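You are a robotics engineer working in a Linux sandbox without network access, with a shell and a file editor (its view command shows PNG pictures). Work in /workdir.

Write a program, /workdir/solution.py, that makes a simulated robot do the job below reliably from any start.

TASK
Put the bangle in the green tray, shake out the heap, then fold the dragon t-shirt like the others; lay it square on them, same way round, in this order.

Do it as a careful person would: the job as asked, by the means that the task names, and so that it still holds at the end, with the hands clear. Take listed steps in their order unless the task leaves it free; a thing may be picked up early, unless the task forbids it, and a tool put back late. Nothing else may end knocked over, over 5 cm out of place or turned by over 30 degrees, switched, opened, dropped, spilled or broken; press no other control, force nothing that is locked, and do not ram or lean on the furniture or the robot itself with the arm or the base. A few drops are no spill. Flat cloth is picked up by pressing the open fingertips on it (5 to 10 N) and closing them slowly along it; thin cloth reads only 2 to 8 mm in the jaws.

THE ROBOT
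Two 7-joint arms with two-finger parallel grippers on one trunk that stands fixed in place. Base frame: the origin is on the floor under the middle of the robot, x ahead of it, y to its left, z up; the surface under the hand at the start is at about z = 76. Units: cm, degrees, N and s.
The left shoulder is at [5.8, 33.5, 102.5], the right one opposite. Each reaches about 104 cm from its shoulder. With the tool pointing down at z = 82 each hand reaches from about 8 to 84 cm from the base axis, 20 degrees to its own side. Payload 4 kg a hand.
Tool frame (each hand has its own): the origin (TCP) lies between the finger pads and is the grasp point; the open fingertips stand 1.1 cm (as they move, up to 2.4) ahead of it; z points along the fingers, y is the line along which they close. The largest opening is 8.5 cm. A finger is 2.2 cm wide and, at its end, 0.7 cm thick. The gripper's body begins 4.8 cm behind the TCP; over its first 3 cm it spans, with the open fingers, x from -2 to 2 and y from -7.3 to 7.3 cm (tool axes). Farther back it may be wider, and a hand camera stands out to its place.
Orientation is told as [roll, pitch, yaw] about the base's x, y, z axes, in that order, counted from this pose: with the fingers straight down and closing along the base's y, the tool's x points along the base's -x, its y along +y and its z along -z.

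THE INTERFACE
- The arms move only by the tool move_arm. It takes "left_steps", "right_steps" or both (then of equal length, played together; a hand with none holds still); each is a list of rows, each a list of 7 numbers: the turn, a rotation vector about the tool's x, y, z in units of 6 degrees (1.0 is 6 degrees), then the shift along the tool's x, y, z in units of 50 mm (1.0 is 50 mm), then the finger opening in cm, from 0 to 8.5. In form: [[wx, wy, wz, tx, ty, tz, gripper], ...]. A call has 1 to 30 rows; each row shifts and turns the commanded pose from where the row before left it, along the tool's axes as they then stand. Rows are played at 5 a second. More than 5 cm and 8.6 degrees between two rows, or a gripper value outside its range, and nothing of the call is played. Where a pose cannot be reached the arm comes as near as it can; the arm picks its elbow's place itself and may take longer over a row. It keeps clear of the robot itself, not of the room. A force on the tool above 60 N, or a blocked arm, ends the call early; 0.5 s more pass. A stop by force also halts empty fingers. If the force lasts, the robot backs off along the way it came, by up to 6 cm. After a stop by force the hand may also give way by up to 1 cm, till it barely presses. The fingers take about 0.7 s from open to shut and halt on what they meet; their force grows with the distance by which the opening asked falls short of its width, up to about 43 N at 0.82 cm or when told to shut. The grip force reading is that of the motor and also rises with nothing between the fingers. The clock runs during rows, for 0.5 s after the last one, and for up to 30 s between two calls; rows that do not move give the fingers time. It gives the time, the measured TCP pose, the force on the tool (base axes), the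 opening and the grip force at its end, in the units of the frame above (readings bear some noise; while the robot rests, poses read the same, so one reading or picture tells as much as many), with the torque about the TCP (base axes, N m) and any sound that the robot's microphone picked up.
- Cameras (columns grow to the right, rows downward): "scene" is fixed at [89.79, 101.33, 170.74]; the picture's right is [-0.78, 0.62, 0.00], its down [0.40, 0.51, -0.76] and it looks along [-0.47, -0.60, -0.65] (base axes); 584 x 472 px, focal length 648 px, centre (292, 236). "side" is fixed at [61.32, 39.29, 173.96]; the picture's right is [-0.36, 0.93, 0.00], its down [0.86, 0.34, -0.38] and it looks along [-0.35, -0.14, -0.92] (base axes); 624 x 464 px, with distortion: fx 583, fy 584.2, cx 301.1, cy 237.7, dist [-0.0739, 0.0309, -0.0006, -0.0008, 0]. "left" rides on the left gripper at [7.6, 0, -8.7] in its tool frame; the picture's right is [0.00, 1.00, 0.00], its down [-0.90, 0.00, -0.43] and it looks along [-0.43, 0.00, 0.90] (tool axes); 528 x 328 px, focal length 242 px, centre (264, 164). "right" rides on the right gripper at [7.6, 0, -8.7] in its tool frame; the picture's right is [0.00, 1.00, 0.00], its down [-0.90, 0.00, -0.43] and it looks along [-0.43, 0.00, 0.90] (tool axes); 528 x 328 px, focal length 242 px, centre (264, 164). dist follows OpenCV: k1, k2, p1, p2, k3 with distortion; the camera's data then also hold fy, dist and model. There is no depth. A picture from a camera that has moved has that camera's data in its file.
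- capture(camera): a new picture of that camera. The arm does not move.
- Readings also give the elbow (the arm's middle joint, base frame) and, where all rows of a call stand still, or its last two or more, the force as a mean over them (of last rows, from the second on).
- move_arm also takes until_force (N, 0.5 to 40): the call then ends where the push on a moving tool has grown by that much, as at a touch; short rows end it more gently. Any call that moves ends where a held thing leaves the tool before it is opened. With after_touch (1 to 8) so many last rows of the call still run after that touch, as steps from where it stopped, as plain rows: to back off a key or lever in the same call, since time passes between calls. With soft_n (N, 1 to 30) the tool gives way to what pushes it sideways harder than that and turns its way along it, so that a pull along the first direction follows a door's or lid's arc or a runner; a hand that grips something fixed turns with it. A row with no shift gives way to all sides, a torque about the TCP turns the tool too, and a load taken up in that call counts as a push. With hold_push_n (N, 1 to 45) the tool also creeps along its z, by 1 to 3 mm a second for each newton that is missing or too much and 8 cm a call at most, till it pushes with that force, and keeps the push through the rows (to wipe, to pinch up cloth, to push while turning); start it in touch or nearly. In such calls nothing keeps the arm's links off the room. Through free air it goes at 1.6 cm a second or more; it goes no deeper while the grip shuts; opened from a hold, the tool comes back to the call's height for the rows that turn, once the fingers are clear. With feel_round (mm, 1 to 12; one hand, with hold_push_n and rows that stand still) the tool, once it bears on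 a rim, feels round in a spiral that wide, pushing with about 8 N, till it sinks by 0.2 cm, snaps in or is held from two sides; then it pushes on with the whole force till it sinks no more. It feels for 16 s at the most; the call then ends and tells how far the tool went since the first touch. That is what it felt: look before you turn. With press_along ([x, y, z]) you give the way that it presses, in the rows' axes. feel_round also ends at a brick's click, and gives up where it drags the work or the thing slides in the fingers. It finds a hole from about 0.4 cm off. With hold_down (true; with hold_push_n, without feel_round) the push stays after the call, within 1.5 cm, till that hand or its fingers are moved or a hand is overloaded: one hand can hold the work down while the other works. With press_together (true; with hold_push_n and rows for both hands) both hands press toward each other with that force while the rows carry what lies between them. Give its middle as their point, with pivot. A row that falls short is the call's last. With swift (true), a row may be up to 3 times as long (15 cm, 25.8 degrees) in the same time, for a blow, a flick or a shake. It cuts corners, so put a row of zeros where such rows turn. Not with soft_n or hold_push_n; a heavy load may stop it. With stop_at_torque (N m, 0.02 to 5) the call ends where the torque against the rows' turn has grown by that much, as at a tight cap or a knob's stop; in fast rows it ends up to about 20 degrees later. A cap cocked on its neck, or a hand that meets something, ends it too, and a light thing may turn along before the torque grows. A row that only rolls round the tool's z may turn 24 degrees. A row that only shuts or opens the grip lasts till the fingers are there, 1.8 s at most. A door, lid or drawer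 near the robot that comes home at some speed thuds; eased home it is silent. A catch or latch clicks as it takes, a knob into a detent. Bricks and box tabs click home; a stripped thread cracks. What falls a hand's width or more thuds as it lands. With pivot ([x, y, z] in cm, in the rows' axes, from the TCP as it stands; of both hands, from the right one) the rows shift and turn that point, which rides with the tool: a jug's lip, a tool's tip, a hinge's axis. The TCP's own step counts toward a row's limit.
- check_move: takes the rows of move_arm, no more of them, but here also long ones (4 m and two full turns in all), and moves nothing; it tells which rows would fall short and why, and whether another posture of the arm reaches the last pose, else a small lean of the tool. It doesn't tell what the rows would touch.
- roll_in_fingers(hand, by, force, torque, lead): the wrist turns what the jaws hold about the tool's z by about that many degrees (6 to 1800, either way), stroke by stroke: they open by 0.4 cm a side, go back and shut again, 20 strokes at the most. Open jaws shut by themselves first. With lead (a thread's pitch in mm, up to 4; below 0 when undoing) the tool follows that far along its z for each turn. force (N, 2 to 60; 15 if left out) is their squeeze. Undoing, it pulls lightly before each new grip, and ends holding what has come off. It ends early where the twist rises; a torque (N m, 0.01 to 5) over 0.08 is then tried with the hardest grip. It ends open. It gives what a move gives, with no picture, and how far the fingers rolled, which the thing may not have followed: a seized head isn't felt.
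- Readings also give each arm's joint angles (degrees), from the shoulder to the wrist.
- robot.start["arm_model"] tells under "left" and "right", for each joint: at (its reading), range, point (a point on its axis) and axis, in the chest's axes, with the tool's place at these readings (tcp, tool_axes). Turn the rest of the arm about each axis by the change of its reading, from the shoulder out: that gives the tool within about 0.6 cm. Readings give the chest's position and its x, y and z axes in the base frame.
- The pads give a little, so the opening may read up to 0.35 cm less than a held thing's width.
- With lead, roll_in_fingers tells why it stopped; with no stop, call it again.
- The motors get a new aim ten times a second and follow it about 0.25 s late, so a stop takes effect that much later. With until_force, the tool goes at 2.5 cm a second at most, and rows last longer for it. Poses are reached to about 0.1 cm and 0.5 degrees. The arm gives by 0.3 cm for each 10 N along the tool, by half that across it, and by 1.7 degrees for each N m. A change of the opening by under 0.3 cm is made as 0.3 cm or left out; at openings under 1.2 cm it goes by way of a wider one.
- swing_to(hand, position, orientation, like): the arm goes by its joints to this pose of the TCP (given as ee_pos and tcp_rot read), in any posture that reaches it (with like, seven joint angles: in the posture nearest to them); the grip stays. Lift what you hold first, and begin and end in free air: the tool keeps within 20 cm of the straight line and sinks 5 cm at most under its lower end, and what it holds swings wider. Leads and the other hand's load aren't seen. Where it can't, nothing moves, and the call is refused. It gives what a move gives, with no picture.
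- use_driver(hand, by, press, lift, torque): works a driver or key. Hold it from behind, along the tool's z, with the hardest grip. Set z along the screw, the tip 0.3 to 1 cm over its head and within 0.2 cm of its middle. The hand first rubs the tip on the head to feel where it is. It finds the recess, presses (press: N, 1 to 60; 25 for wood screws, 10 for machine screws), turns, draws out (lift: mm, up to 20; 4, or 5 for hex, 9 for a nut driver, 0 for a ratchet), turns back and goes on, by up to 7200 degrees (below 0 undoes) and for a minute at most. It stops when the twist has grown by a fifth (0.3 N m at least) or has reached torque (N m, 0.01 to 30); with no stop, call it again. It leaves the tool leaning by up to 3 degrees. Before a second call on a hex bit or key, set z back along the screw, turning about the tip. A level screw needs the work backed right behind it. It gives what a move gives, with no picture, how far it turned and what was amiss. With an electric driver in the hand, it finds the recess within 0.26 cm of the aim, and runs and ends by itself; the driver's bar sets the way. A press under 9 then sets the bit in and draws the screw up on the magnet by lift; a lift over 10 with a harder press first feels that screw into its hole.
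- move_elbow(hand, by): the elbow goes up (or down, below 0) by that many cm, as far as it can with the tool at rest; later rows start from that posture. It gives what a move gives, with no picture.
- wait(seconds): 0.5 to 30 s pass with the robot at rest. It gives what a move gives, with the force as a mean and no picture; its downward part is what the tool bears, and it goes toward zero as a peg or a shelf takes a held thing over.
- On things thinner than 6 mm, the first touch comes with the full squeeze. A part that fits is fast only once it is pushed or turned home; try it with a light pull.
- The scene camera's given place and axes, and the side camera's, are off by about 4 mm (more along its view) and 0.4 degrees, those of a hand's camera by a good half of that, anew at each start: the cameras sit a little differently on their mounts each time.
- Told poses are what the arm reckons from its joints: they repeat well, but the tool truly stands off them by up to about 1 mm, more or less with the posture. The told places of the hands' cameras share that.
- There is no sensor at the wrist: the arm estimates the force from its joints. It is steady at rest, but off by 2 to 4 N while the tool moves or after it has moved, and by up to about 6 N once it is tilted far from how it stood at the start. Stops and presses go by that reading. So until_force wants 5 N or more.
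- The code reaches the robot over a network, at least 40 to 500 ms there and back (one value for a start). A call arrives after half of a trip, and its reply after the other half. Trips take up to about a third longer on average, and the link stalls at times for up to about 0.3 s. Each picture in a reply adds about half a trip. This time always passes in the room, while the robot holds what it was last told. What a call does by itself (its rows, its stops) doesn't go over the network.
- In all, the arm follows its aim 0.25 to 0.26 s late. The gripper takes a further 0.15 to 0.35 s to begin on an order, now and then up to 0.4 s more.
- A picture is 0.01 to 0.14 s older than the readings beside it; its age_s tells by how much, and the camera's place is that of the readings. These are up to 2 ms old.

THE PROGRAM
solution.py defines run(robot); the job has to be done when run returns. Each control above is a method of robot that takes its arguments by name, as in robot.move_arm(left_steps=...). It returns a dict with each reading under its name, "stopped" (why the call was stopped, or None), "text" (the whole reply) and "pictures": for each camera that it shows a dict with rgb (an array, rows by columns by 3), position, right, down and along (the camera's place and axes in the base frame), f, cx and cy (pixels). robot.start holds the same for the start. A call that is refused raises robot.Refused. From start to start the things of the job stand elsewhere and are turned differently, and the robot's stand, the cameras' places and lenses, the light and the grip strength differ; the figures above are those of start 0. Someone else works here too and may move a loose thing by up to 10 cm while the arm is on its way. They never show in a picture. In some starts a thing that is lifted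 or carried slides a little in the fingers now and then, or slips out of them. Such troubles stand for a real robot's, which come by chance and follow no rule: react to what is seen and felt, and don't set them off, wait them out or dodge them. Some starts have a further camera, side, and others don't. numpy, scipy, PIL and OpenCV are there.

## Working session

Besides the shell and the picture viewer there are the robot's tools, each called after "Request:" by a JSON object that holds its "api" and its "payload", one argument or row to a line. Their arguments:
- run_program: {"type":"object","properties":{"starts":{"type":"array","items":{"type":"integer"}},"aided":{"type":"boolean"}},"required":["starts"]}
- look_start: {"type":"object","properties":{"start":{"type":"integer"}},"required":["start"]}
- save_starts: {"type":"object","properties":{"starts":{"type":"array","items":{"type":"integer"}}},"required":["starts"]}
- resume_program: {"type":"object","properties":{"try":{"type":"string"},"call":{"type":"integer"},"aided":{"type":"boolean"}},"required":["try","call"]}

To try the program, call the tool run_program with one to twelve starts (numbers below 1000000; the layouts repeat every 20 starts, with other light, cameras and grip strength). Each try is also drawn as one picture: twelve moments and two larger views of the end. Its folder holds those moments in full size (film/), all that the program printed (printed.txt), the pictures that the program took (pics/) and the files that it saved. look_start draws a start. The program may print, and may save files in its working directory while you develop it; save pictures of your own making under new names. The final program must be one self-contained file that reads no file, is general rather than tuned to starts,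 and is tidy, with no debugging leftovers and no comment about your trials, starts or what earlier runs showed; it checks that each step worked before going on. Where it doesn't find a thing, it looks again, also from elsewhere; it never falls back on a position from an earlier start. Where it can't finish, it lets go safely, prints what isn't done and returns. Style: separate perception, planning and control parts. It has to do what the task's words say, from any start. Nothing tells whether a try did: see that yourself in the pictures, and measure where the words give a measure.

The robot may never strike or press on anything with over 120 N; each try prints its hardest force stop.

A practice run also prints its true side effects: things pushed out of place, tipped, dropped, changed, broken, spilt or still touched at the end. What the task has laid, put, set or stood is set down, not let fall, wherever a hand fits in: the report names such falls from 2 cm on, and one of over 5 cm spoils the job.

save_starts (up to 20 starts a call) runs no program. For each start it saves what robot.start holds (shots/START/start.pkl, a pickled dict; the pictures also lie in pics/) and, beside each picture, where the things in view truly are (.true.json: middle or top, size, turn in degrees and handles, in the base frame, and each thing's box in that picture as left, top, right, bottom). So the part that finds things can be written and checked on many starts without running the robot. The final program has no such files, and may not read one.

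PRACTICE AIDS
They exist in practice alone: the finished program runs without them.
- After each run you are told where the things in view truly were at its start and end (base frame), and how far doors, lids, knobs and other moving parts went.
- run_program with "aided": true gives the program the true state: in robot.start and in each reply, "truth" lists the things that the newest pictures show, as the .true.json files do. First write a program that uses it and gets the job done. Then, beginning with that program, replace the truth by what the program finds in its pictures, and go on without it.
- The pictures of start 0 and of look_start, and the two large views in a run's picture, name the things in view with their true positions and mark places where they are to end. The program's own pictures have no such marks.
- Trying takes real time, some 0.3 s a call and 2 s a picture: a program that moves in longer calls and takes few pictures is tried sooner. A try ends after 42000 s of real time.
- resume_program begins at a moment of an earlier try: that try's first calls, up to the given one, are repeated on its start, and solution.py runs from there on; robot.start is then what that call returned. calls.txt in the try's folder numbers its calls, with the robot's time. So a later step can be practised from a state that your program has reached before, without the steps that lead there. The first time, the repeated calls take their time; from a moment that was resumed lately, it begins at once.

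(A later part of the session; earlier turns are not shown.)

```bash
cd /workdir && cat src/p2_planning.py
```

```text
# ------------------------------------------------------------------ planning

SHOULDER = {"left": np.array([5.8, 33.5, 102.5]), "right": np.array([5.8, -33.5, 102.5])}
UPPER_ARM, FOREARM, WRIST_TO_TIP, TCP_TO_TIP = 42.1, 31.4, 33.4, 2.4
ARM_CLEARANCE, LOWEST_WRIST = 17.0, TABLE + 16
FINGERS_DOWN = Rotation.from_matrix(np.diag([1.0, -1.0, -1.0]))
CAMERA_FROM_TIP, CAMERA_SLANT = np.array([7.6, 0, -11.1]), 25.5

HEM_HOLD, SHOULDER_HOLD, SLEEVE_HOLD = np.array([23, 2.0]), np.array([26, 56.5]), np.array([34, 48.0])
CORNER_INSET, FOLD_INSET, COLLAR_INSET = 2.8, 2.3, np.array([4.5, 4.4])
SLEEVE_CREASE, NARROWER = 24.5, np.array([4.4, 2.2])
FOLD_TAKES, PINCH_DRAGS, HEM_TRAILS, CARRYING_LENGTHENS, LET_GO = 1.0, 0.8, 23.5, 1.4, 2.4
ONTO_PILE = np.array([(36, 19), (16, 15), (6, 10), (1.3, 5.5), (0.5, 3.1)])
TOLERANCE = {"length": 1.9, "width": 2.4, "sides": 1.5, "collar": 2.5, "print": 3.0, "ridges": 2.5, "place": 2.3}


@dataclass
class Pose:
    """Where the shut fingertips are, the bearing of the camera's side and where the fingers lean to.

    With no yaw the hand keeps the one it has; with no lean it leans no more than its reach needs."""
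    point: np.ndarray
    yaw: float = None
    lean: np.ndarray = None

    def moved(self, by=(0, 0), up=0.0):
        return Pose(self.point + [*by, up], self.yaw, self.lean)


def over(place, height, yaw=None):
    return Pose(np.array([*place, TABLE + height]), yaw)


def attitude(yaw, lean):
    lean = np.asarray(lean, float)
    tilt = Rotation.from_rotvec(np.stack([lean[..., 1], -lean[..., 0], 0 * lean[..., 0]], -1), degrees=True)
    return tilt * Rotation.from_rotvec(np.multiply.outer(yaw, [0, 0, 1]), degrees=True) * FINGERS_DOWN


def viewpoint(x, y, z, yaw=0):
    """The pose that has the hand's camera look straight down from a point."""
    lean = CAMERA_SLANT * unit(yaw)
    return Pose(np.array([x, y, z]) - attitude(yaw, lean).apply(CAMERA_FROM_TIP), yaw, lean)


def pile_lookout(place):
    """The right hand's viewpoint over a place, tilted about that place no more than the arm needs."""
    for tilt, yaw in product(range(30), (-90, 90)):
        upright = viewpoint(*(place - 6 * unit(yaw)), 131, yaw)
        away = outward("right", upright.point)
        pose = Pose(upright.point - [*(0.66 * tilt * away), 0], yaw, upright.lean + tilt * away)
        if np.allclose(within_reach("right", pose.point, pose.lean), pose.lean):
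            break
    return pose


def arm_joints(hand, points, leans):
    """Elbow and wrist, with the elbow up, and the way the fingers point."""
    tilt = np.radians(norm(leans))[..., None]
    fingers = np.concatenate([np.sinc(tilt / np.pi) * np.radians(leans), -np.cos(tilt)], -1)
    wrist = points - WRIST_TO_TIP * fingers
    line = wrist - SHOULDER[hand]
    length = norm(line)[..., None]
    line = line / length
    up = np.insert(-0.4 * outward(hand, points), 2, 1, axis=-1)
    up = up - line * (line * up).sum(-1, keepdims=True)
    along = np.minimum((length ** 2 + UPPER_ARM ** 2 - FOREARM ** 2) / (2 * length), UPPER_ARM)
    elbow = SHOULDER[hand] + along * line + np.sqrt(UPPER_ARM ** 2 - along ** 2) * up / (norm(up)[..., None] + 1e-9)
    return elbow, wrist, fingers


def least_tilt(hand, points, toward, leans=np.zeros(2), avoid=None):
    """The least further tilt in a direction with which each point is reached, and whether it is.

    `avoid` are points of the other arm."""
    tilts = np.arange(121.0)
    points, leans = points[..., None, :], leans[..., None, :] + tilts[:, None] * toward[..., None, :]
    elbow, wrist, fingers = arm_joints(hand, points, leans)
    stretch = norm(wrist - SHOULDER[hand])
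    fine = (stretch < 71.8) & (((wrist - elbow) * fingers).sum(-1) > FOREARM * np.cos(np.radians(105)))
    if avoid is not None:
        fine &= KDTree(avoid).query(arm_points(hand, points, leans))[0].min(-1) > ARM_CLEARANCE + 3
    return tilts[np.where(fine.any(-1), fine.argmax(-1), stretch.argmin(-1))], fine.any(-1)


def within_reach(hand, points, leans):
    """The leans, with as much more outward tilt as the points need."""
    away = outward(hand, points)
    return leans + away * least_tilt(hand, points, away, leans)[0][..., None]


def arm_points(hand, points, leans):
    elbow, wrist, fingers = arm_joints(hand, points, leans)
    shoulder = SHOULDER[hand] - [1.5, 0, 0] + 0 * wrist
    chain = [shoulder - [0, 0, 25], shoulder, elbow, wrist, wrist + (WRIST_TO_TIP - 9) * fingers]
    return np.concatenate([np.linspace(a, b, 7, axis=-2) for a, b in zip(chain, chain[1:])], -2)


def outward(hand, points):
    away = (points - SHOULDER[hand])[..., :2]
    return away / norm(away)[..., None]


def eased(values, reach):
    """A smooth curve that lies nowhere under the values."""
    return ndimage.uniform_filter1d(ndimage.maximum_filter1d(values, 2 * reach + 1), 2 * reach + 1, mode="nearest")


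def trace(hand, poses):
    """Points, yaws and leans in small steps through some poses."""
    knots = np.arange(len(poses))
    steps = np.linspace(0, knots[-1], 16 * knots[-1] + 1)

    def between(values):
        return np.stack([np.interp(steps, knots, column) for column in np.transpose(values)], -1)

    points = between([pose.point for pose in poses])
    yaws = np.interp(steps, *zip(*[(k, pose.yaw) for k, pose in enumerate(poses) if pose.yaw is not None]))
    leans = within_reach(hand, points, np.zeros(2))
    leans += between([(0, 0) if pose.lean is None else pose.lean - lean for pose, lean in zip(poses, leans[::16])])
    return points, yaws, within_reach(hand, points, leans)


def keep_apart(traces):
    """Where the arms would meet, the hand nearer to the robot leans more, so that its arm passes below."""
    inner, outer = sorted(HANDS, key=lambda hand: traces[hand][0][:, 0].mean())
    points, _, leans = traces[inner]
    away, more = outward(inner, points), np.arange(0, 76, 3.0)
    ducked = points[:, None], leans[:, None] + more[:, None] * away[:, None]
    other = arm_points(outer, traces[outer][0], traces[outer][2])
    gaps = norm(arm_points(inner, *ducked)[:, :, :, None] - other[:, None, None]).min((2, 3))
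    too_low = arm_joints(inner, *ducked)[1][..., 2] < LOWEST_WRIST
    needed = more[np.where(too_low, 0, np.minimum(gaps, ARM_CLEARANCE)).argmax(1)]
    ramp = np.minimum(1, np.arange(len(points)) / 6)
    leans += away * (needed + (eased(needed, 3) - needed) * ramp[::-1])[:, None] * ramp[:, None]


def sag(rotations, opening):
    """Outer points of the gripper, from the place of the shut fingertips, in base axes."""
    short = 5.7 - np.sqrt(5.7 ** 2 - (opening / 2 - 0.63) ** 2)
    boxes = [(1.1, opening / 2 + 0.6, -short), (2, 6.4 + 0.1 * opening, -7.2), (4.6, 4.6, -14)]
    points = [(a * x, b * y, z) for x, y, z in boxes for a in (1, -1) for b in (1, -1)] + [(10, 4, -10), (10, -4, -10)]
    return np.array(points) @ np.swapaxes(rotations.as_matrix(), -1, -2)


def grip_pose(hand, place, yaw, turn=0.0, height=0.0, avoid=None):
    """A pose with both fingertips on a place, as near to a yaw as the reach allows; None if it is too far.

    `turn` is how far the hand is to turn afterwards."""
    point = np.array([*place, TABLE + height])
    radial = bearing(outward(hand, point))
    yaws = radial + wrap(yaw - radial, 5) + np.arange(-110, 111, 5.0)
    tilts, fine = least_tilt(hand, point + [[[0, 0, 0]], [[0, 0, 7]]], unit(yaws).T, avoid=avoid)
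    tilts, fine = tilts.max(0), fine.all(0)
    cost = tilts + 0.8 * np.abs(wrap(yaws - yaw, 180)) + 0.01 * np.abs(yaws + turn / 2 - radial) + 999 * ~fine \
        + 3 * np.maximum(np.abs(yaws + turn - radial) - 125, 0)
    best = cost.argmin()
    return Pose(point, yaws[best], tilts[best] * unit(yaws[best])) if fine[best] and tilts[best] < 66 else None


def grip_pair(places, yaws, turns=(0, 0), height=0.0):
    """Grips for both hands, the nearer one leaning so that its arm passes below the other; or None."""
    grips, avoid = {}, None
    for hand, place, yaw, turn in sorted(zip(HANDS, places, yaws, turns), key=lambda hold: -hold[1][0]):
        grips[hand] = grip_pose(hand, place, yaw, turn, height, avoid)
        if grips[hand] is None:
            return None
        avoid = arm_points(hand, grips[hand].point, grips[hand].lean)
    return grips


def bangle_grip(bangle, tray):
    """A place on the bangle's wall that is clear of the tray's rim, and the yaw that straddles the wall there."""
    def merit(side):
        from_rim = abs(cv2.pointPolygonTest(tray.astype(np.float32), tuple(bangle + BANGLE_RADIUS * unit(side)), True))
        return min(from_rim, 5) - 0.01 * abs(wrap(side - 90, 180))

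    side = max(range(0, 360, 10), key=merit)
    return bangle + BANGLE_RADIUS * unit(side), wrap(side - 90, 180)


def tray_return(tray, bangle, home):
    """The poses at its rim, away from the bangle, from which and to which the tray is drawn home; None if it is there."""
    walls = (tray + np.roll(tray, 1, 0)) / 2
    wall = walls[norm(walls - bangle).argmax()] - tray.mean(0)
    yaw, turn = wrap(bearing(wall) + 90, 180), wrap(bearing(home[1] - home[0]) - bearing(wall), 90)
    if norm(home.mean(0) - tray.mean(0)) < 3.8 and abs(turn) < 22:
        return None
    return [over(corners.mean(0) + (norm(wall) + 0.4) * unit(bearing(wall) + more), 1.2, yaw + more)
            for corners, more in ((tray, 0), (home, turn))]


def hanging_room(frame, lefts, wanted):
    """How far back in a frame the hands can be held up without coming over their shoulders."""
    def cramped(ahead):
        return any(norm(frame.place((left, ahead)) - SHOULDER[hand][:2]) < 25 for hand, left in zip(HANDS, lefts))

    return next((ahead + 1 for ahead in range(0, wanted, -1) if cramped(ahead)), wanted)


class Room:
    """Finds places on the table that are free and within reach."""

    def __init__(self, table, pile, tray):
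        known = grown(filled(pile.corners(), tray), 0.5)
        taken = table.taken & ~grown(known, 4) | known
        free = table.top & ~taken & ~grown(opened(taken & (GRID[..., 0] > table.edge + 52), 5), 5)
        self.clearance = depth(free) - depth(~free)
        self.bare = depth(table.top & ~taken)
        self.hindrance = np.maximum(blur(grown(taken, 3), 2), 0.2 * ~table.top)[::3, ::3].astype(np.float32)
        self.floor = TABLE + (PILE_TOP - TABLE) * taken

    def admits(self, grip):
        """Whether there is such a grip, with both open fingers on the free table."""
        return grip is not None and lookup(self.bare, grip.point[:2] + np.outer((-2.3, 0, 2.3), unit(grip.yaw + 90))).min() > 1.3

    def overlap(self, polygon):
        """For each origin, the area of a polygon round it that would lie on things or off the table."""
        kernel = cv2.fillPoly(np.zeros((181, 181), np.float32), [np.round(polygon[:, ::-1] + 90).astype(np.int32)], 1)
        return cv2.filter2D(self.hindrance, -1, kernel, borderType=cv2.BORDER_REPLICATE).ravel()

    def best_frame(self, headings, body, spots, pinched, reached, extra=lambda places, heading: 0, strictness=0.06):
        """The origin and heading that suit a polygon and some points best, all given as (left, ahead).

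        `spots` have a margin to keep and a weight, `pinched` points a hand, `reached` ones a hand and a height."""
        origins, best = GRID[::3, ::3].reshape(-1, 2), (np.inf,)
        for heading in headings:
            frame = Shirt(origins, heading)
            cost = extra(origins, heading) + strictness * self.overlap(Shirt(np.zeros(2), heading).place(body))
            for point, margin, weight in spots:
                room = lookup(self.clearance, frame.place(point))
                cost = cost + weight * (np.maximum(margin - room, 0) + 0.05 * np.maximum(margin + 3 - room, 0))
            for point, hand in pinched:
                far = norm(frame.place(point) - SHOULDER[hand][:2])
                cost = cost + 0.15 * np.maximum(far - 68, 0) + 3 * np.maximum(far - 92, 0)
            for point, hand, height in reached:
                places = frame.place(point)
                far = np.hypot(norm(places - SHOULDER[hand][:2]), TABLE + height - SHOULDER[hand][2])
                cost = cost + 0.05 * np.maximum(far - 85, 0) + 20 * np.maximum(far - 103, 0) + np.maximum(24 - places[:, 0], 0)
            best = min(best, (cost.min(), heading, tuple(origins[cost.argmin()])))
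        return Shirt(np.array(best[2]), best[1])

    def for_line(self):
        """Where the left hand ends when it draws the shirt out into a line, and the way it goes."""
        body = [(7, 4), (18, -30), (18, -66), (6, -82), (-6, -82), (-18, -66), (-18, -30), (-7, 4)]
        return self.best_frame(range(40, 111, 5), body, [((0, 0), 8, 3), ((0, -78), 6, 2)],
                               [((0, 0), "left"), ((0, -50), "left"), ((0, -70), "right")], [((0, -78), "left", 82)])

    def for_spread(self, span):
        """Where the middle of the held edge ends when the shirt is laid out by two far corners, and the way it goes."""
        body = [(span / 2, 2), (32, -20), (15, -46), (-15, -46), (-32, -20), (-span / 2, 2)]
        spots = [((side * left, ahead), margin, weight) for side in (1, -1)
                 for left, ahead, margin, weight in ((span / 2, 0, 8, 4), (12, -44, 3, 2))]
        return self.best_frame(range(-30, 31, 5), body, spots, [((span / 2, 0), "left"), ((-span / 2, 0), "right")],
                               [((span / 2, -52), "left", 52), ((-span / 2, -52), "right", 52)])

    def for_shirt(self, width):
        """Where the shirt is to lie for its folds."""
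        near, collar = np.array([-1, 1]), np.array([width / 2, SHIRT_LENGTH]) - COLLAR_INSET
        holds = [(HEM_HOLD, "left"), (SHOULDER_HOLD, "right")]
        spots = [(HEM_HOLD * near, 5, 3), (SLEEVE_HOLD * near, 4, 0.4), (SHOULDER_HOLD * near, 5, 3),
                 (collar, 5, 3), (collar * near, 5, 3), (SHOULDER_HOLD, 6, 4), (HEM_HOLD, 5, 3)]
        spots += [((u, 0), 3, 0.7) for u in (-32, -24, -16, -8)]
        pinched = holds + [(collar * near, "left"), (collar, "right")]
        reached = [(hold - [65, 0], hand, 64) for hold, hand in holds]
        return self.best_frame(range(-125, -69, 2), OUTLINE, spots, pinched, reached, strictness=0.15)

    def for_packet(self, strip, pile):
        """Where the long strip is best folded across, on its way to the pile."""
        half = pile.width / 2 - CORNER_INSET
        corners = [((half, 2), "left"), ((half, pile.length), "left"), ((-half, pile.length), "right"), ((-half, 2), "right")]

        def detour(origins, heading):
            aside = [np.abs((origins + 14 * unit(heading) - stack.middle) @ unit(stack.heading + 90)) for stack in (strip, pile)]
            return 0.004 * aside[0] ** 2 + 0.002 * aside[1] ** 2 + 0.05 * norm(origins - pile.middle) \
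                + 0.003 * (wrap(heading - strip.heading - 180) ** 2 + wrap(heading - pile.heading) ** 2)

        frame = self.best_frame(range(60, 111, 2), [point for point, _ in corners], [(point, 7, 2) for point, _ in corners],
                                corners, [], detour)
        length = pile.length - CARRYING_LENGTHENS
        return Stack(frame.place((0, length / 2)), frame.heading, length, strip.width)


def free_hold(shirt, sight, point):
    """Where a point of the shirt can be pinched without another part of it, or None."""
    beyond = shirt.beyond(point)
    place = shirt.place(mirrored(point, unit(shirt.flap), shirt.crease) if beyond > 0 else point)
    other = shirt.parts()[0 if beyond > 0 else 1].astype(np.float32)
    overlaps = len(other) > 2 and cv2.pointPolygonTest(other, tuple(place), True) > -1.5
    hold = sight.inside(place)
    return None if overlaps and abs(beyond) > 5 or norm(hold - place) > 8 else hold


def hem_twist(shirt, sight):
    """How far the hand at the hem has to turn so that its corner opens as the shirt is hung up."""
    if lies_open(shirt):
        return 45
    main, turned = (filled(part) for part in shirt.parts())
    if area(sight.ink & grown(main & turned, -2.5)) > 40:
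        return 15
    return 45 if area(sight.ink) > 0.8 * np.pi * PRINT_RADIUS ** 2 else 150 if sight.ink.any() else 120


def side_holds(shirt, sight, room):
    """Grips on the hem corner and the shoulder of one side, and the twist for the hem; or None.

    An open shirt is best taken by its near side, any other by the side that brings it to lie face down."""
    preferred, twist = -1 if shirt.face_up or lies_open(shirt) else 1, hem_twist(shirt, sight)
    for side in (preferred, -preferred):
        places = [free_hold(shirt, sight, point * [side, 1]) for point in (HEM_HOLD, SHOULDER_HOLD)]
        if any(place is None for place in places):
            continue
        heading = bearing(places[1] - places[0])
        turn = wrap(-100 - heading)
        grips = grip_pair(places, (heading, heading), (turn + twist, turn))
        if grips and all(map(room.admits, grips.values())) and abs(wrap(heading + 90)) < 85 and norm(places[1] - places[0]) > 25:
            return grips, twist
    return None


def lies_open(shirt):
    """Whether no more than a sleeve or an edge is turned over."""
    return shirt.beyond([(u, v) for u in (-19, 19) for v in (3, 60)]).max() < 0


def hem_corners(shirt, sight, attempt):
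    """The free corners of the hem; they take turns at being first."""
    side = (-1) ** (attempt // 2)
    places = [free_hold(shirt, sight, HEM_HOLD * [u, 1]) for u in (side, -side)]
    return [place for place in places if place is not None]


def first_grip(hand, shirt, sight, room, points):
    """A grip across the shirt at the first of some points on it that can be taken, or None."""
    return next(filter(room.admits, (grip_pose(hand, sight.inside(shirt.place(point)), shirt.heading) for point in points)), None)


def turn_over(grip, crease, inward):
    """The arc that lays a pinched edge over a crease through a point."""
    radius = (crease - grip.point[:2]) @ unit(inward) - FOLD_TAKES
    return [grip.moved(unit(inward) * radius * (1 - np.cos(angle)), LET_GO + 0.5 * radius * np.sin(angle))
            for angle in np.radians((30, 60, 90, 120, 150, 180))]


def sleeve_fold(shirt, sight, room):
    """The grip and route that turn the near sleeve in, or None if it does not stand out or cannot be taken."""
    grip = first_grip("right", shirt, sight, room, np.linspace(SLEEVE_HOLD, SLEEVE_HOLD - [3, 0], 4) * [-1, 1])
    crease, inward = shirt.place((-SLEEVE_CREASE, SLEEVE_HOLD[1])), shirt.heading + 90
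    if grip is None or (crease - grip.point[:2]) @ unit(inward) < 5:
        return None
    return {"right": grip}, {"right": turn_over(grip, crease, inward)}


def side_fold(shirt, sight, room, side, crease):
    """Grips and routes that turn one side of the shirt in, over a line from hem to collar; or None."""
    choices = {"left": np.linspace(HEM_HOLD, HEM_HOLD + [0, 15], 6), "right": np.linspace((33, 56), (21, 59), 11)}
    grips = {hand: first_grip(hand, shirt, sight, room, choices[hand] * [side, 1]) for hand in HANDS}
    if crease is None or not all(grips.values()):
        return None
    return grips, {hand: turn_over(grips[hand], crease[0], bearing(crease[1] - crease[0]) - 90 * side) for hand in HANDS}


def far_crease(shirt, sight, width):
    """Where the first crease belongs: half a width from the neck, and a little nearer to the middle at the hem."""
    neck = np.clip(neck_offset(sight.cloth, shirt.hem, shirt.heading, np.arange(-14, 1)), -3.5, 1.2)
    return shirt.place(np.transpose([(width - NARROWER) / 2 + (0, neck), (0, SHIRT_LENGTH)]))


def ready_to_fold(shirt, sight, room, width, attempt):
    """Whether the shirt lies open, face down and within reach; less is asked after many attempts."""
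    return shirt.misfit < 0.065 + 0.002 * attempt and not shirt.face_up and lies_open(shirt) and abs(wrap(shirt.heading + 100)) < 35 \
        and side_fold(shirt, sight, room, 1, far_crease(shirt, sight, width)) is not None


def near_crease(first, sight, width):
    """Where the second crease belongs, by how far the first one came to lie off its line; None if that is too far."""
    away = bearing(first[1] - first[0]) + 90
    ends, bulge = straight_edge(sight.cloth, first.mean(0), away, 27)
    errors = (ends[::-1] - first) @ unit(away)
    if bulge > 3 or abs(errors[0]) > 5 or abs(errors[1]) > 3.5:
        return None
    widths = width - NARROWER + np.clip(errors[1] - PINCH_DRAGS, -0.7, 0.7)
    return first + np.outer(errors - widths, unit(away))


def over_hem(packet, lower, hem):
    """Where the packet belongs, given the corners of the hem, which was meant to end a `lower` part."""
    if hem is None:
        return packet
    turns = wrap(np.array([bearing(hem[0] - hem[1]) - 90, bearing(hem.mean(0) - packet.place(0, 0))]) - packet.heading)
    heading = packet.heading + np.clip(turns, -12, 12).mean()
    return replace(packet, middle=hem.mean(0) + (packet.length / 2 - lower.length) * unit(heading), heading=heading)


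def nearest_to_fold(pile):
    """How near to the pile's folded end the left hand gets."""
    for along in np.arange(FOLD_INSET, 9, 0.2):
        point = np.array([*pile.place(along, pile.width / 2 - CORNER_INSET - PINCH_DRAGS), PILE_TOP + LET_GO])
        if norm(point - SHOULDER["left"]) < UPPER_ARM + FOREARM + WRIST_TO_TIP - 1.2:
            break
    return along


def flaws(sight, pile):
    """By how many cm a folded shirt falls short of one that lies neatly on the pile, in each respect."""
    packet = sight.box(pile.heading)
    sides = [skyline(sight.cloth, packet.middle, packet.heading + turn)[1] for turn in (90, 180, 270)]
    ink = np.percentile(packet.locate(GRID[sight.ink])[:, 1], (0.2, 99.8)) if sight.ink.any() else np.zeros(2)
    edges = np.percentile(pile.locate(GRID[sight.cloth]), (0.05, 99.95), axis=0)
    return {"length": np.ptp(packet.locate(GRID[sight.cloth])[:, 0]) + CELL - pile.length,
            "width": packet.width - pile.width,
            "sides": max(side.max() - np.percentile(side, 65) for side in sides),
            "collar": neck_offset(sight.cloth, packet.middle, packet.heading, np.arange(-10, 11)),
            "print": ink.mean(),
            "ridges": 2 * PRINT_RADIUS - np.ptp(ink),
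            "place": np.abs(edges - [(0, -pile.width / 2), (pile.length, pile.width / 2)]).max()}


def untidiness(sight, pile, respects=tuple(TOLERANCE)):
    """The worst of a folded shirt's flaws, as a share of what is tolerated."""
    found = flaws(sight, pile)
    return max(abs(found[respect]) / TOLERANCE[respect] for respect in respects)
```

```bash
cd /workdir && cat src/p3_control.py
```

```text
# ------------------------------------------------------------------- control

READING_ZERO = Rotation.from_matrix(np.diag([-1.0, 1.0, -1.0]))
WIDE_OPEN, EMPTY_GAP = 8.5, 0.08
BRAKING = 35.0


class Mishap(Exception):
    """A move or a grip failed in a way that a new try may mend."""


class Arms:
    """Moves the hands by poses of their fingertips."""

    def __init__(self, robot):
        self.robot, self.reading, self.floor = robot, robot.start, None
        self.opening = {hand: min(self.gap(hand), WIDE_OPEN) for hand in HANDS}

    def gap(self, hand):
        return self.reading[f"{hand}_finger_gap"]

    def push(self, hand):
        return self.reading[f"{hand}_force"][2]

    def holds(self, hand):
        return self.opening[hand] == 0 and self.gap(hand) > EMPTY_GAP

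    def rotation(self, hand):
        return Rotation.from_euler("xyz", self.reading[f"{hand}_tcp_rot"], degrees=True) * READING_ZERO

    def pose(self, hand):
        fingers = self.rotation(hand).apply([0, 0, 1])
        lean = np.degrees(np.arccos(np.clip(-fingers[2], -1, 1))) * unit(bearing(fingers))
        yaw = bearing((FINGERS_DOWN * attitude(0, lean).inv() * self.rotation(hand)).apply([1, 0, 0]))
        point = self.reading[f"{hand}_ee_pos"] + TCP_TO_TIP * fingers
        radial = bearing(outward(hand, point))
        return Pose(point, radial + wrap(yaw - radial), lean)

    def picture(self, hand):
        return self.robot.capture(camera=hand)["pictures"][hand]

    def swing(self, hand, pose):
        """Goes to a pose by the joints, into the posture with the elbow up."""
        rotation = attitude(pose.yaw, within_reach(hand, pose.point, pose.lean))
        radial, sign = float(bearing(outward(hand, pose.point))), 1 if hand == "right" else -1
        self.reading = self.robot.swing_to(
            hand=hand, position=(pose.point - rotation.apply([0, 0, TCP_TO_TIP])).tolist(),
            orientation=(rotation * READING_ZERO).as_euler("xyz", degrees=True).tolist(),
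            like=[sign * radial, 15, 0, 40, 0, 100, sign * (pose.yaw - radial)])

    def elbow_aside(self, hand):
        """By how many degrees an elbow has wandered to the side."""
        return abs(self.reading[f"{hand}_joint angles"][2])

    def raise_elbow(self, hand):
        with suppress(self.robot.Refused):
            self.reading = self.robot.move_elbow(hand=hand, by=15)

    def play(self, steps, **options):
        """Plays (fingertip point, rotation, opening) steps, one a row, going on after rows that fall a little short."""
        stride, first = 2.97 if options.get("swift") else 0.99, 0
        count = len(next(iter(steps.values())))
        while first < count:
            rows = {f"{hand}_steps": self.rows(hand, path[first:first + 30], stride) for hand, path in steps.items()}
            self.reading = self.robot.move_arm(**rows, **options)
            short = re.search(r"as far as the arm can: rows? (\d+)", self.reading["text"])
            first = min(count, first + (max(1, int(short[1])) if short else 30))
            self.opening.update({hand: path[first - 1][2] for hand, path in steps.items()})
            if self.reading["stopped"]:
                if "until_force" in options:
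                    return
                raise Mishap(self.reading["stopped"])
            if any(norm(self.pose(hand).point - path[first - 1][0]) > 4 for hand, path in steps.items()):
                raise Mishap("a hand fell short")

    def rows(self, hand, path, stride):
        point, rotation, rows = np.array(self.reading[f"{hand}_ee_pos"]), self.rotation(hand), []
        for tip, aim, opening in path:
            turn = (rotation.inv() * aim).as_rotvec(degrees=True)
            shift = rotation.inv().apply(tip - aim.apply([0, 0, TCP_TO_TIP]) - point)
            turn, shift = turn / max(1, norm(turn) / (8.6 * stride)), shift / max(1, norm(shift) / (5 * stride))
            rows.append([*(turn / 6).tolist(), *(shift / 5).tolist(), float(opening)])
            point, rotation = point + rotation.apply(shift), rotation * Rotation.from_rotvec(turn, degrees=True)
        return rows

    def above_floor(self, points, rotations, opening):
        if self.floor is None:
            return points
        gripper = points[..., None, :] + sag(rotations, opening)
        lacking = (lookup(self.floor, gripper) + 0.5 - gripper[..., 2]).max(-1)
        return points + np.multiply.outer(np.maximum(lacking, 0), [0, 0, 1])

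    def move(self, routes, opening=None, speed=23.0, **options):
        """Takes hands through equally many poses each, at so many cm a second, and brakes gently."""
        legs = len(next(iter(routes.values())))
        traces = {hand: trace(hand, [self.pose(hand), *routes.get(hand, [self.pose(hand)] * legs)]) for hand in HANDS}
        keep_apart(traces)
        paths, time = {}, 1e-6
        for hand in routes:
            points, yaws, leans = traces[hand]
            rotations = attitude(yaws, leans)
            points = self.above_floor(points, rotations, self.opening[hand] if opening is None else opening)
            turns = np.degrees((rotations[:-1].inv() * rotations[1:]).magnitude())
            time = np.maximum(time, np.maximum(norm(np.diff(points, axis=0)) / speed, turns / max(40, 1.7 * speed)))
            paths[hand] = points, rotations
        time = np.r_[0, np.cumsum(time)]
        ramp = speed / BRAKING
        lasts = time[-1] + ramp / 2 if time[-1] > ramp / 2 else np.sqrt(2 * ramp * time[-1])
        to_go = np.linspace(lasts, 0, int(np.ceil(5 * lasts)) + 1)[1:]
        beats = time[-1] - np.where(to_go > ramp, to_go - ramp / 2, to_go ** 2 / (2 * ramp))
        self.play({hand: [(np.array([np.interp(beat, time, column) for column in points.T]), rotation,
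                           self.opening[hand] if opening is None else opening)
                          for beat, rotation in zip(beats, Slerp(time, rotations)(beats))]
                   for hand, (points, rotations) in paths.items()}, **({"swift": True} if speed > 24 else {}), **options)

    def set_fingers(self, hands, opening):
        self.play({hand: [(self.pose(hand).point, self.rotation(hand), opening)] for hand in hands})

    def touching(self, hand, point, opening, lift):
        """The step that has the lowest corner of the fingers that far over a point."""
        rotation = self.rotation(hand)
        return point + [0, 0, lift - sag(rotation, opening)[:4, 2].min()], rotation, opening

    def pinch(self, grips, opening=4.5, thickness=0.1):
        """Presses the open fingertips on the cloth and shuts them along it."""
        self.move({hand: [grip.moved(up=14), grip.moved(up=7)] for hand, grip in grips.items()}, opening, speed=40)
        for _ in range(2):
            free = {hand: self.push(hand) for hand in grips}
            self.play({hand: [self.touching(hand, grip.point, opening, thickness + lift) for lift in (4, 1.5, 0.4, -0.2)]
                       for hand, grip in grips.items()})
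            lifts = {hand: thickness - 0.2 + np.clip(0.03 * (self.push(hand) - free[hand] - 8), -0.3, 1.5) for hand in grips}
            self.play({hand: [self.touching(hand, grip.point, share * opening, lifts[hand]) for share in (1, 0.75, 0.5, 0.27, 0)]
                       for hand, grip in grips.items()})
            grips = {hand: grip for hand, grip in grips.items() if not self.holds(hand)}
            if not grips:
                return
            opening, thickness = opening + 2, thickness - 0.2
            self.move({hand: [grip.moved(up=4)] for hand, grip in grips.items()})
            self.set_fingers(grips, opening)
        raise Mishap("the fingers came up empty")

    def check_hold(self, hands):
        if not all(self.holds(hand) for hand in hands):
            raise Mishap("the fingers hold nothing")

    def stretch(self, most):
        """Moves the hands apart till the cloth between them pulls, or to a greatest span; gives the span."""
        between = self.pose("left").point - self.pose("right").point
        apart = unit(bearing(between)) * max(most - norm(between), 1) / 2
        self.move({"left": [self.pose("left").moved(apart)], "right": [self.pose("right").moved(-apart)]}, speed=2.5, until_force=5.5)
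        self.check_hold(HANDS)
        return norm(self.pose("left").point - self.pose("right").point)

    def shake(self, hands, heading, angle):
        """Flicks the hands from their wrists, three times."""
        steps = {}
        for hand in hands:
            tip, rotation = self.pose(hand).point, self.rotation(hand)
            flicked = Rotation.from_rotvec([*(angle * unit(heading - 90)), 0], degrees=True) * rotation
            out = tip + flicked.apply([0, 0, WRIST_TO_TIP]) - rotation.apply([0, 0, WRIST_TO_TIP])
            steps[hand] = 3 * (2 * [(out, flicked, 0)] + 2 * [(tip, rotation, 0)])
        self.play(steps, swift=True)
        self.check_hold(hands)

    def release(self, hands, opening=3.5):
        """Opens the fingers and lifts them off."""
        steps = {}
        for hand in hands:
            pose = self.pose(hand)
            tips = pose.point + np.outer((0, 2.5, 6), (0, 0, 1))
            rotations = attitude(np.full(len(tips), pose.yaw), within_reach(hand, tips, pose.lean))
            steps[hand] = [(tip, rotation, opening) for tip, rotation in zip(self.above_floor(tips, rotations, opening), rotations)]
        self.play(steps)
```

```bash
cd /workdir && cat src/p4_job.py
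```

```text
# ------------------------------------------------------------------- the job

LOOKOUT = {"left": viewpoint(60, 36, 148), "right": viewpoint(56, -7, 145)}
RIGHT_ASIDE = over((60, -46), 34, 0)
MOST_ATTEMPTS, MOST_LAYS, MOST_FOLDINGS = 28, 4, 4


class Job:
    def __init__(self, robot):
        self.arms = Arms(robot)
        self.tray = self.table = self.room = self.pile = None
        self.attempts = iter(range(MOST_ATTEMPTS))

    def look_from(self, pose):
        """A picture of the right hand's camera, taken with the left arm at its lookout."""
        poses = {"left": LOOKOUT["left"], "right": pose}
        with suppress(Mishap):
            self.uncross()
            self.arms.move({hand: [poses[hand]] for hand in HANDS}, WIDE_OPEN, speed=50)
        for hand in HANDS:
            if norm(self.arms.pose(hand).point - poses[hand].point) > 2:
                self.arms.swing(hand, poses[hand])
            elif poses[hand] is LOOKOUT[hand] and self.arms.elbow_aside(hand) > 28:
                with suppress(self.arms.robot.Refused):
                    self.arms.swing(hand, poses[hand])
            if self.arms.elbow_aside(hand) > 45:
                self.arms.raise_elbow(hand)
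        return self.arms.picture("right")

    def uncross(self):
        left, right = (self.arms.pose(hand).point for hand in HANDS)
        if left[1] - right[1] < 20:
            self.arms.move({"left": [over((max(left[0], 40), max(left[1] + 15, 15)), 22)],
                            "right": [over((max(right[0], 58), min(right[1], -5)), 30)]}, speed=50)

    def look(self):
        right = self.look_from(LOOKOUT["right"])
        return [self.arms.picture("left"), right]

    def see_shirt(self):
        return self.table.shirt(self.look())

    def search(self, finder, name, near=None):
        """Looks for a small thing from close by, if its place is roughly known, then from farther off."""
        views = [] if near is None else [Pose(np.array([*near, TABLE + height]), 0) for height in (12, 32)]
        for pose in views + [viewpoint(x, y, 140) for x, y in ((32, 42), (50, 30), (26, 60))]:
            self.arms.move({"left": [pose]}, WIDE_OPEN, speed=40)
            found = finder(self.arms.picture("left"))
            if found is not None:
                return found
        raise GiveUp(f"the {name} is not to be seen")

    def put_bangle_away(self):
        tray = self.search(find_tray, "tray")
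        bangle = self.search(find_bangle, "bangle")
        for _ in range(7):
            bangle = self.search(find_bangle, "bangle", bangle)
            if norm(bangle - tray.mean(0)) < 2.3:
                self.tray = tray
                return
            try:
                self.carry_bangle(bangle, tray)
            except Mishap:
                self.arms.release(["left"], opening=2)
            self.arms.move({"left": [self.arms.pose("left").moved(up=8)]})
            tray = self.search(find_tray, "tray")
            bangle = self.search(find_bangle, "bangle")
        raise GiveUp("the bangle would not go into the tray")

    def take_wall(self, pose, opening):
        """Lowers the left fingers on either side of a thin wall and shuts them on it."""
        self.arms.move({"left": [pose.moved(up=4.6)]}, opening, speed=40)
        self.arms.move({"left": [pose]}, until_force=8)
        if self.arms.pose("left").point[2] > pose.point[2] + 0.8:
            raise Mishap("the fingers met something")
        self.arms.set_fingers(["left"], 0)
        self.arms.check_hold(["left"])

    def carry_bangle(self, bangle, tray):
        """Takes the bangle by its wall and sets it down in the middle of the tray."""
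        arms = self.arms
        wall, yaw = bangle_grip(bangle, tray)
        self.take_wall(over(wall, 0.4, yaw), 3.6)
        arms.move({"left": [over(wall, 4.2)]}, speed=10)
        for _ in range(6):
            picture, tip = arms.picture("left"), arms.pose("left").point
            bangle, tray = find_held_bangle(picture, tip), follow_tray(picture, tray)
            if bangle is None or not arms.holds("left"):
                break
            if norm(tray.mean(0) - bangle) < 1:
                arms.move({"left": [over(tip[:2] + tray.mean(0) - bangle, 1.0)]}, until_force=6)
                if arms.pose("left").point[2] < TABLE + 2.2:
                    arms.release(["left"], opening=1.8)
                    return
                arms.move({"left": [over(tip[:2], 4.2)]})
            else:
                arms.move({"left": [over(tip[:2] + tray.mean(0) - bangle, 4.2)]}, speed=15)
        arms.move({"left": [over(wall, 4.2)]})
        arms.move({"left": [over(wall, 0.4)]}, until_force=6)
        raise Mishap("the bangle could not be set down in the tray")

    def survey(self):
        self.table = Table(self.look())
        self.measure_pile(np.array([self.table.edge + 18, -40]))
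        self.table.taken |= grown(filled(self.pile.corners(), self.tray), 1)
        self.room = Room(self.table, self.pile, self.tray)
        self.arms.floor = self.room.floor

    def measure_pile(self, near):
        """Finds the pile and looks at it from straight above; gives that pose and its picture."""
        elsewhere = [near + step for step in ((12, 0), (0, 20), (0, -15))]
        for _ in range(6):
            pose = pile_lookout(near)
            picture = self.look_from(pose)
            self.pile = find_pile(picture, near)
            if self.pile and np.all(np.abs(self.pile.middle - near) < (2, 12)):
                return pose, picture
            if not self.pile and not elsewhere:
                break
            near = self.pile.middle if self.pile else elsewhere.pop(0)
        raise GiveUp("the pile is not to be seen")

    def take_heap(self, sight):
        """Takes the top of the heap with the left hand, going deeper till the fingers catch cloth; of a flat one, a sleeve."""
        top = sight.inside(GRID[filled(hull(sight.cloth))].mean(0))
        yaw = bearing(top - SHOULDER["left"][:2])
        for height in (8, 4) if sight.extent() < 56 else ():
            self.arms.move({"left": [over(top, 18, yaw), over(top, height)], "right": [RIGHT_ASIDE] * 2}, WIDE_OPEN, speed=40)
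            self.arms.set_fingers(["left"], 0)
            if self.arms.holds("left"):
                return
        if not self.take_end(sight, sight.tips(sight.armpit()) + [top]):
            raise GiveUp("the shirt gives no hold")

    def take_end(self, sight, places):
        """Pinches, with the left hand, the first of some places at the cloth's rim where that can be done."""
        for place in places:
            grip = grip_pose("left", place, bearing(GRID[sight.cloth & (norm(GRID - place) < 10)].mean(0) - place))
            if self.room.admits(grip):
                self.arms.move({"left": [grip.moved(up=14)], "right": [RIGHT_ASIDE]}, 5, speed=45)
                self.arms.pinch({"left": grip}, 5)
                return True
        return False

    def draw_out(self):
        """Lifts what the left hand holds, shakes it and lays it in a line; gives the way the hand went."""
        line, start = self.room.for_line(), self.arms.pose("left").point[:2]
        top, end = line.place((0, -78)), line.place((0, 0))
        self.arms.move({"left": [over(start, 20), over(top, 82, -40)]}, speed=35)
        self.arms.shake(["left"], bearing(top - SHOULDER["left"][:2]), -16)
        self.arms.move({"left": [over(line.place((0, -35)), 35), over(end, 1, -40)]}, speed=30)
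        self.arms.release(["left"], opening=5)
        return line.heading

    def hang_up(self, grips, frame, middle, height, span, twist=0):
        """Pinches two places, hangs the shirt between the hands across a frame and shakes it; gives the span."""
        self.arms.pinch(grips)
        between = (grips["left"].point - grips["right"].point)[:2]
        turn, half = wrap(frame.heading + 90 - bearing(between)), min(span, norm(between)) / 2 - 4
        routes = {}
        for hand, side, more in zip(HANDS, (1, -1), (twist, 0)):
            start, end = grips[hand].point[:2], frame.place(np.add(middle, (side * half, 0)))
            routes[hand] = [over(start + 0.15 * (end - start), 14), over(end, height, min(grips[hand].yaw + turn + more, 150))]
        self.arms.move(routes, speed=32)
        span = self.arms.stretch(span) - 1.5
        self.arms.move({hand: [over(frame.place(np.add(middle, (side * span / 2, 0))), height)] for hand, side in zip(HANDS, (1, -1))})
        self.arms.shake(HANDS, frame.heading, 12)
        return span

    def spread(self):
        """Draws what the left hand holds into a line and lays it out by the line's two ends."""
        heading = self.draw_out()
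        sight = self.see_shirt()
        ends = sight.end(heading), sight.end(heading + 180)
        grips = grip_pair(ends, (heading, heading))
        if not grips or not all(map(self.room.admits, grips.values())) or norm(ends[0] - ends[1]) < 40:
            raise Mishap("the ends cannot be taken")
        frame = self.room.for_spread(77)
        back = hanging_room(frame, (36, -36), -52)
        span = self.hang_up(grips, frame, (0, back), 56, 78)
        self.arms.move({hand: [over(frame.place((side * span / 2, ahead)), height) for ahead, height in ((back + 2, 48), (-10, 7), (0, 1))]
                        for hand, side in zip(HANDS, (1, -1))})
        self.arms.release(HANDS, opening=5)

    def shake_out(self):
        """Shakes the shirt by what the left hand holds, takes the end that hung lowest and spreads it from there."""
        heading = self.draw_out()
        sight = self.see_shirt()
        tail = sight.end(heading + 180)
        if self.take_end(sight, [tail] + sight.tips(tail)):
            self.spread()

    def lay_by_side(self, grips, twist):
        """Hangs the shirt up by one side and draws it out flat, away from the robot."""
        shirt = self.room.for_shirt(self.pile.width)
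        frame = Shirt(shirt.place((0, 58)), shirt.heading + 90)
        back = hanging_room(frame, (55, 0), -40)
        span = self.hang_up(grips, frame, (27, back), 65, 58.5, twist)
        routes = {hand: [] for hand in HANDS}
        for left, right, height in ((-36, -31, 58), (-30, -16, 42), (6, 12, 13), (20, 25, 1)):
            left, right = max(left, back + 2), max(right, back + 2)
            routes["left"].append(over(frame.place((np.sqrt(span ** 2 - (right - left) ** 2), left)), height))
            routes["right"].append(over(frame.place((0, right)), height))
        self.arms.move(routes)
        self.arms.release(HANDS)

    def put_down(self):
        """Lays whatever the hands still hold on the free table and lets go."""
        holding = [hand for hand in HANDS if self.arms.holds(hand)]
        with suppress(Mishap):
            if self.room and any(self.arms.pose(hand).point[2] > TABLE + 9 for hand in holding):
                frame = self.room.for_spread(60)
                places = {hand: frame.place((side * 15, -15)) for hand, side in zip(HANDS, (1, -1))}
                self.arms.move({hand: [over(places[hand], self.arms.pose(hand).point[2] - TABLE), over(places[hand], 3)]
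                                if hand in holding else [over(SHOULDER[hand][:2] + [40, 0], 40)] * 2 for hand in HANDS})
        with suppress(Mishap):
            self.arms.release(HANDS)

    def open_out(self):
        """Shakes and lays the shirt till it lies open and face down."""
        lays, by_hem = 0, False
        for attempt in self.attempts:
            sight = self.see_shirt()
            shirt = ShirtFit(sight).best() if attempt and area(sight.cloth) > 1500 else None
            known = shirt is not None and shirt.misfit < 0.16
            if known and ready_to_fold(shirt, sight, self.room, self.pile.width, attempt):
                return shirt, sight
            hopeful = known and lays < MOST_LAYS + (shirt.face_up and shirt.misfit < 0.07)
            holds = hopeful and side_holds(shirt, sight, self.room)
            lays, by_hem = lays + 1 if holds else 0, hopeful and not holds and not by_hem
            try:
                if holds:
                    self.lay_by_side(*holds)
                elif by_hem and self.take_end(sight, hem_corners(shirt, sight, attempt)):
                    self.spread()
                else:
                    self.take_heap(sight)
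                    self.shake_out()
            except Mishap:
                self.put_down()
        raise GiveUp("the shirt would not lie flat")

    def take(self, grips, opening=4.5, thickness=0.1):
        """Pinches the shirt for a fold; a failed try is repeated once, from fresh postures."""
        try:
            self.arms.pinch(grips, opening, thickness)
        except Mishap:
            self.put_down()
            self.look()
            self.arms.pinch(grips, opening, thickness)

    def turn_in(self, plan):
        if not plan:
            raise Mishap("a side cannot be folded as it lies")
        grips, routes = plan
        self.take(grips)
        self.arms.move(routes, speed=18)
        self.arms.check_hold(grips)
        self.arms.release(grips)

    def fold_sides(self, shirt, sight):
        """Turns the near sleeve and both sides in; gives the long strip."""
        sleeve, first = sleeve_fold(shirt, sight, self.room), far_crease(shirt, sight, self.pile.width)
        if sleeve:
            self.turn_in(sleeve)
        self.turn_in(side_fold(shirt, sight, self.room, 1, first))
        sight = self.see_shirt()
        self.turn_in(side_fold(shirt, sight, self.room, -1, near_crease(first, sight, self.pile.width)))
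        sight = self.see_shirt()
        strip = sight.box(shirt.heading)
        if abs(strip.width - self.pile.width) > 4:
            raise Mishap("the strip is not neat")
        return strip, sight

    def corner_grips(self, stack, sight, alongs, inset, yaws):
        """Grips on the two corners at one end of a stack, with the left hand nearer to the robot."""
        near = np.sign(unit(stack.heading)[1]) * (stack.width / 2 - inset)
        grips = grip_pair([sight.inside(stack.place(along, side * near), 1.5) for along, side in zip(alongs, (1, -1))], yaws)
        if not grips:
            raise Mishap("a corner is out of reach")
        return grips

    def carry(self, grips, ends, heading, way, speed, lift=True):
        """Takes two held corners by stations, each a shift from their ends along a heading and a height."""
        turn = wrap(bearing(ends[0] - ends[1]) - bearing(grips["left"].point - grips["right"].point))
        self.arms.move({hand: lift * [grips[hand].moved(up=4)]
                        + [over(end + shift * unit(heading), height, grips[hand].yaw + turn) for shift, height in way]
                        for hand, end in zip(HANDS, ends)}, speed=speed)
        self.arms.check_hold(HANDS)

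    def fold_across(self, strip, sight):
        """Lifts the strip by its shoulders, trails its lower part into place and lays the upper part back over it."""
        grips = self.corner_grips(strip, sight, 2 * [strip.length - COLLAR_INSET[1]], COLLAR_INSET[0], 2 * [strip.heading + 90])
        self.take(grips, 5.5, 0.3)
        sides = norm(grips["left"].point - grips["right"].point) * np.array([0.5, -0.5])
        packet = self.room.for_packet(strip, self.pile)
        top, hem = packet.length - COLLAR_INSET[1], SHIRT_LENGTH - packet.length - 0.5
        way = [(hem, 36), (hem, top + hem - 0.3), (hem - HEM_TRAILS, 50), (-2, top + 2)]
        self.carry(grips, [packet.place(0, side) for side in sides], packet.heading, way, 20)
        lower = replace(packet, middle=packet.place(hem / 2, 0), length=hem)
        packet = over_hem(packet, lower, find_hem(self.arms.picture("right"), lower))
        way = [(-0.5 * top, 0.65 * top), (0, 5), (0, 1.8)]
        self.carry(grips, [packet.place(top, side) for side in sides], packet.heading, way, 20, lift=False)
        self.arms.release(HANDS)

    def lay_on_pile(self, sight):
        """Lifts the packet by its folded end and lays it on the pile, collar first."""
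        packet = sight.box(90)
        grips = self.corner_grips(packet, sight, (nearest_to_fold(self.pile), FOLD_INSET), CORNER_INSET,
                                  (packet.heading, packet.heading + 90))
        self.take(grips, thickness=0.6)
        ends = [self.pile.place(*packet.locate(grips[hand].point) - (0, PINCH_DRAGS)) for hand in HANDS]
        self.carry(grips, ends, self.pile.heading, ONTO_PILE + (0, PILE_TOP - TABLE), 16)
        self.arms.release(HANDS)

    def undo(self, sight, height):
        """Takes the packet by a shoulder and shakes it out again."""
        packet = sight.box(90)
        grip = grip_pose("left", sight.inside(packet.place(packet.length - 3, 8), 2), packet.heading, height=height)
        if grip is None:
            raise Mishap("the packet is out of reach")
        self.arms.move({"right": [RIGHT_ASIDE]}, speed=45)
        self.arms.pinch({"left": grip}, thickness=0.3)
        self.shake_out()

    def stack_up(self, slack):
        """Lays the packet on the pile and gives its untidiness there; one that exceeds the slack is undone."""
        lookout, before = self.measure_pile(self.pile.middle)
        sight = self.see_shirt()
        if untidiness(sight, self.pile, ("width", "sides", "ridges")) > slack + 0.7:
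            return self.undo(sight, 0)
        try:
            self.lay_on_pile(sight)
        except Mishap:
            self.put_down()
        sight = find_on_pile(before, self.look_from(lookout), self.pile)
        if sight is None:
            return None
        result = untidiness(sight, self.pile)
        return result if result <= slack else self.undo(sight, PILE_TOP - TABLE)

    def fold_shirt(self):
        self.survey()
        foldings, result = 0, None
        while result is None:
            try:
                self.fold_across(*self.fold_sides(*self.open_out()))
                foldings += 1
                result = self.stack_up(0.9 + 0.1 * foldings if foldings < MOST_FOLDINGS else np.inf)
            except Mishap:
                self.put_down()
        if result > 1.2:
            raise GiveUp("the folds would not come out neatly")

    def check_tray(self):
        """Draws the tray back if the cloth has dragged it, and sees that the bangle is still in it."""
        arms = self.arms
        arms.floor = None
        for _ in range(3):
            bangle = self.search(find_bangle, "bangle", self.tray.mean(0))
            poses = tray_return(self.search(find_tray, "tray"), bangle, self.tray)
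            if not poses:
                break
            with suppress(Mishap):
                self.take_wall(poses[0], 2.6)
                arms.move({"left": [poses[1]]}, speed=8)
            arms.release(["left"], opening=2.6)
        self.put_bangle_away()

    def get_ready(self):
        for hand in ("right", "left"):
            self.arms.swing(hand, LOOKOUT[hand])


def run(robot):
    job = Job(robot)
    steps = [(job.get_ready, "the bangle is not in the tray and the t-shirt is not folded"),
             (job.put_bangle_away, "the bangle is not in the tray and the t-shirt is not folded"),
             (job.fold_shirt, "the t-shirt does not lie neatly folded on the pile"),
             (job.check_tray, "the bangle may no longer be in the tray")]
    for step, undone in steps:
        try:
            step()
        except (GiveUp, Mishap, robot.Refused) as reason:
            job.put_down()
            print(f"Not done: {undone} ({reason}).")
            return
```

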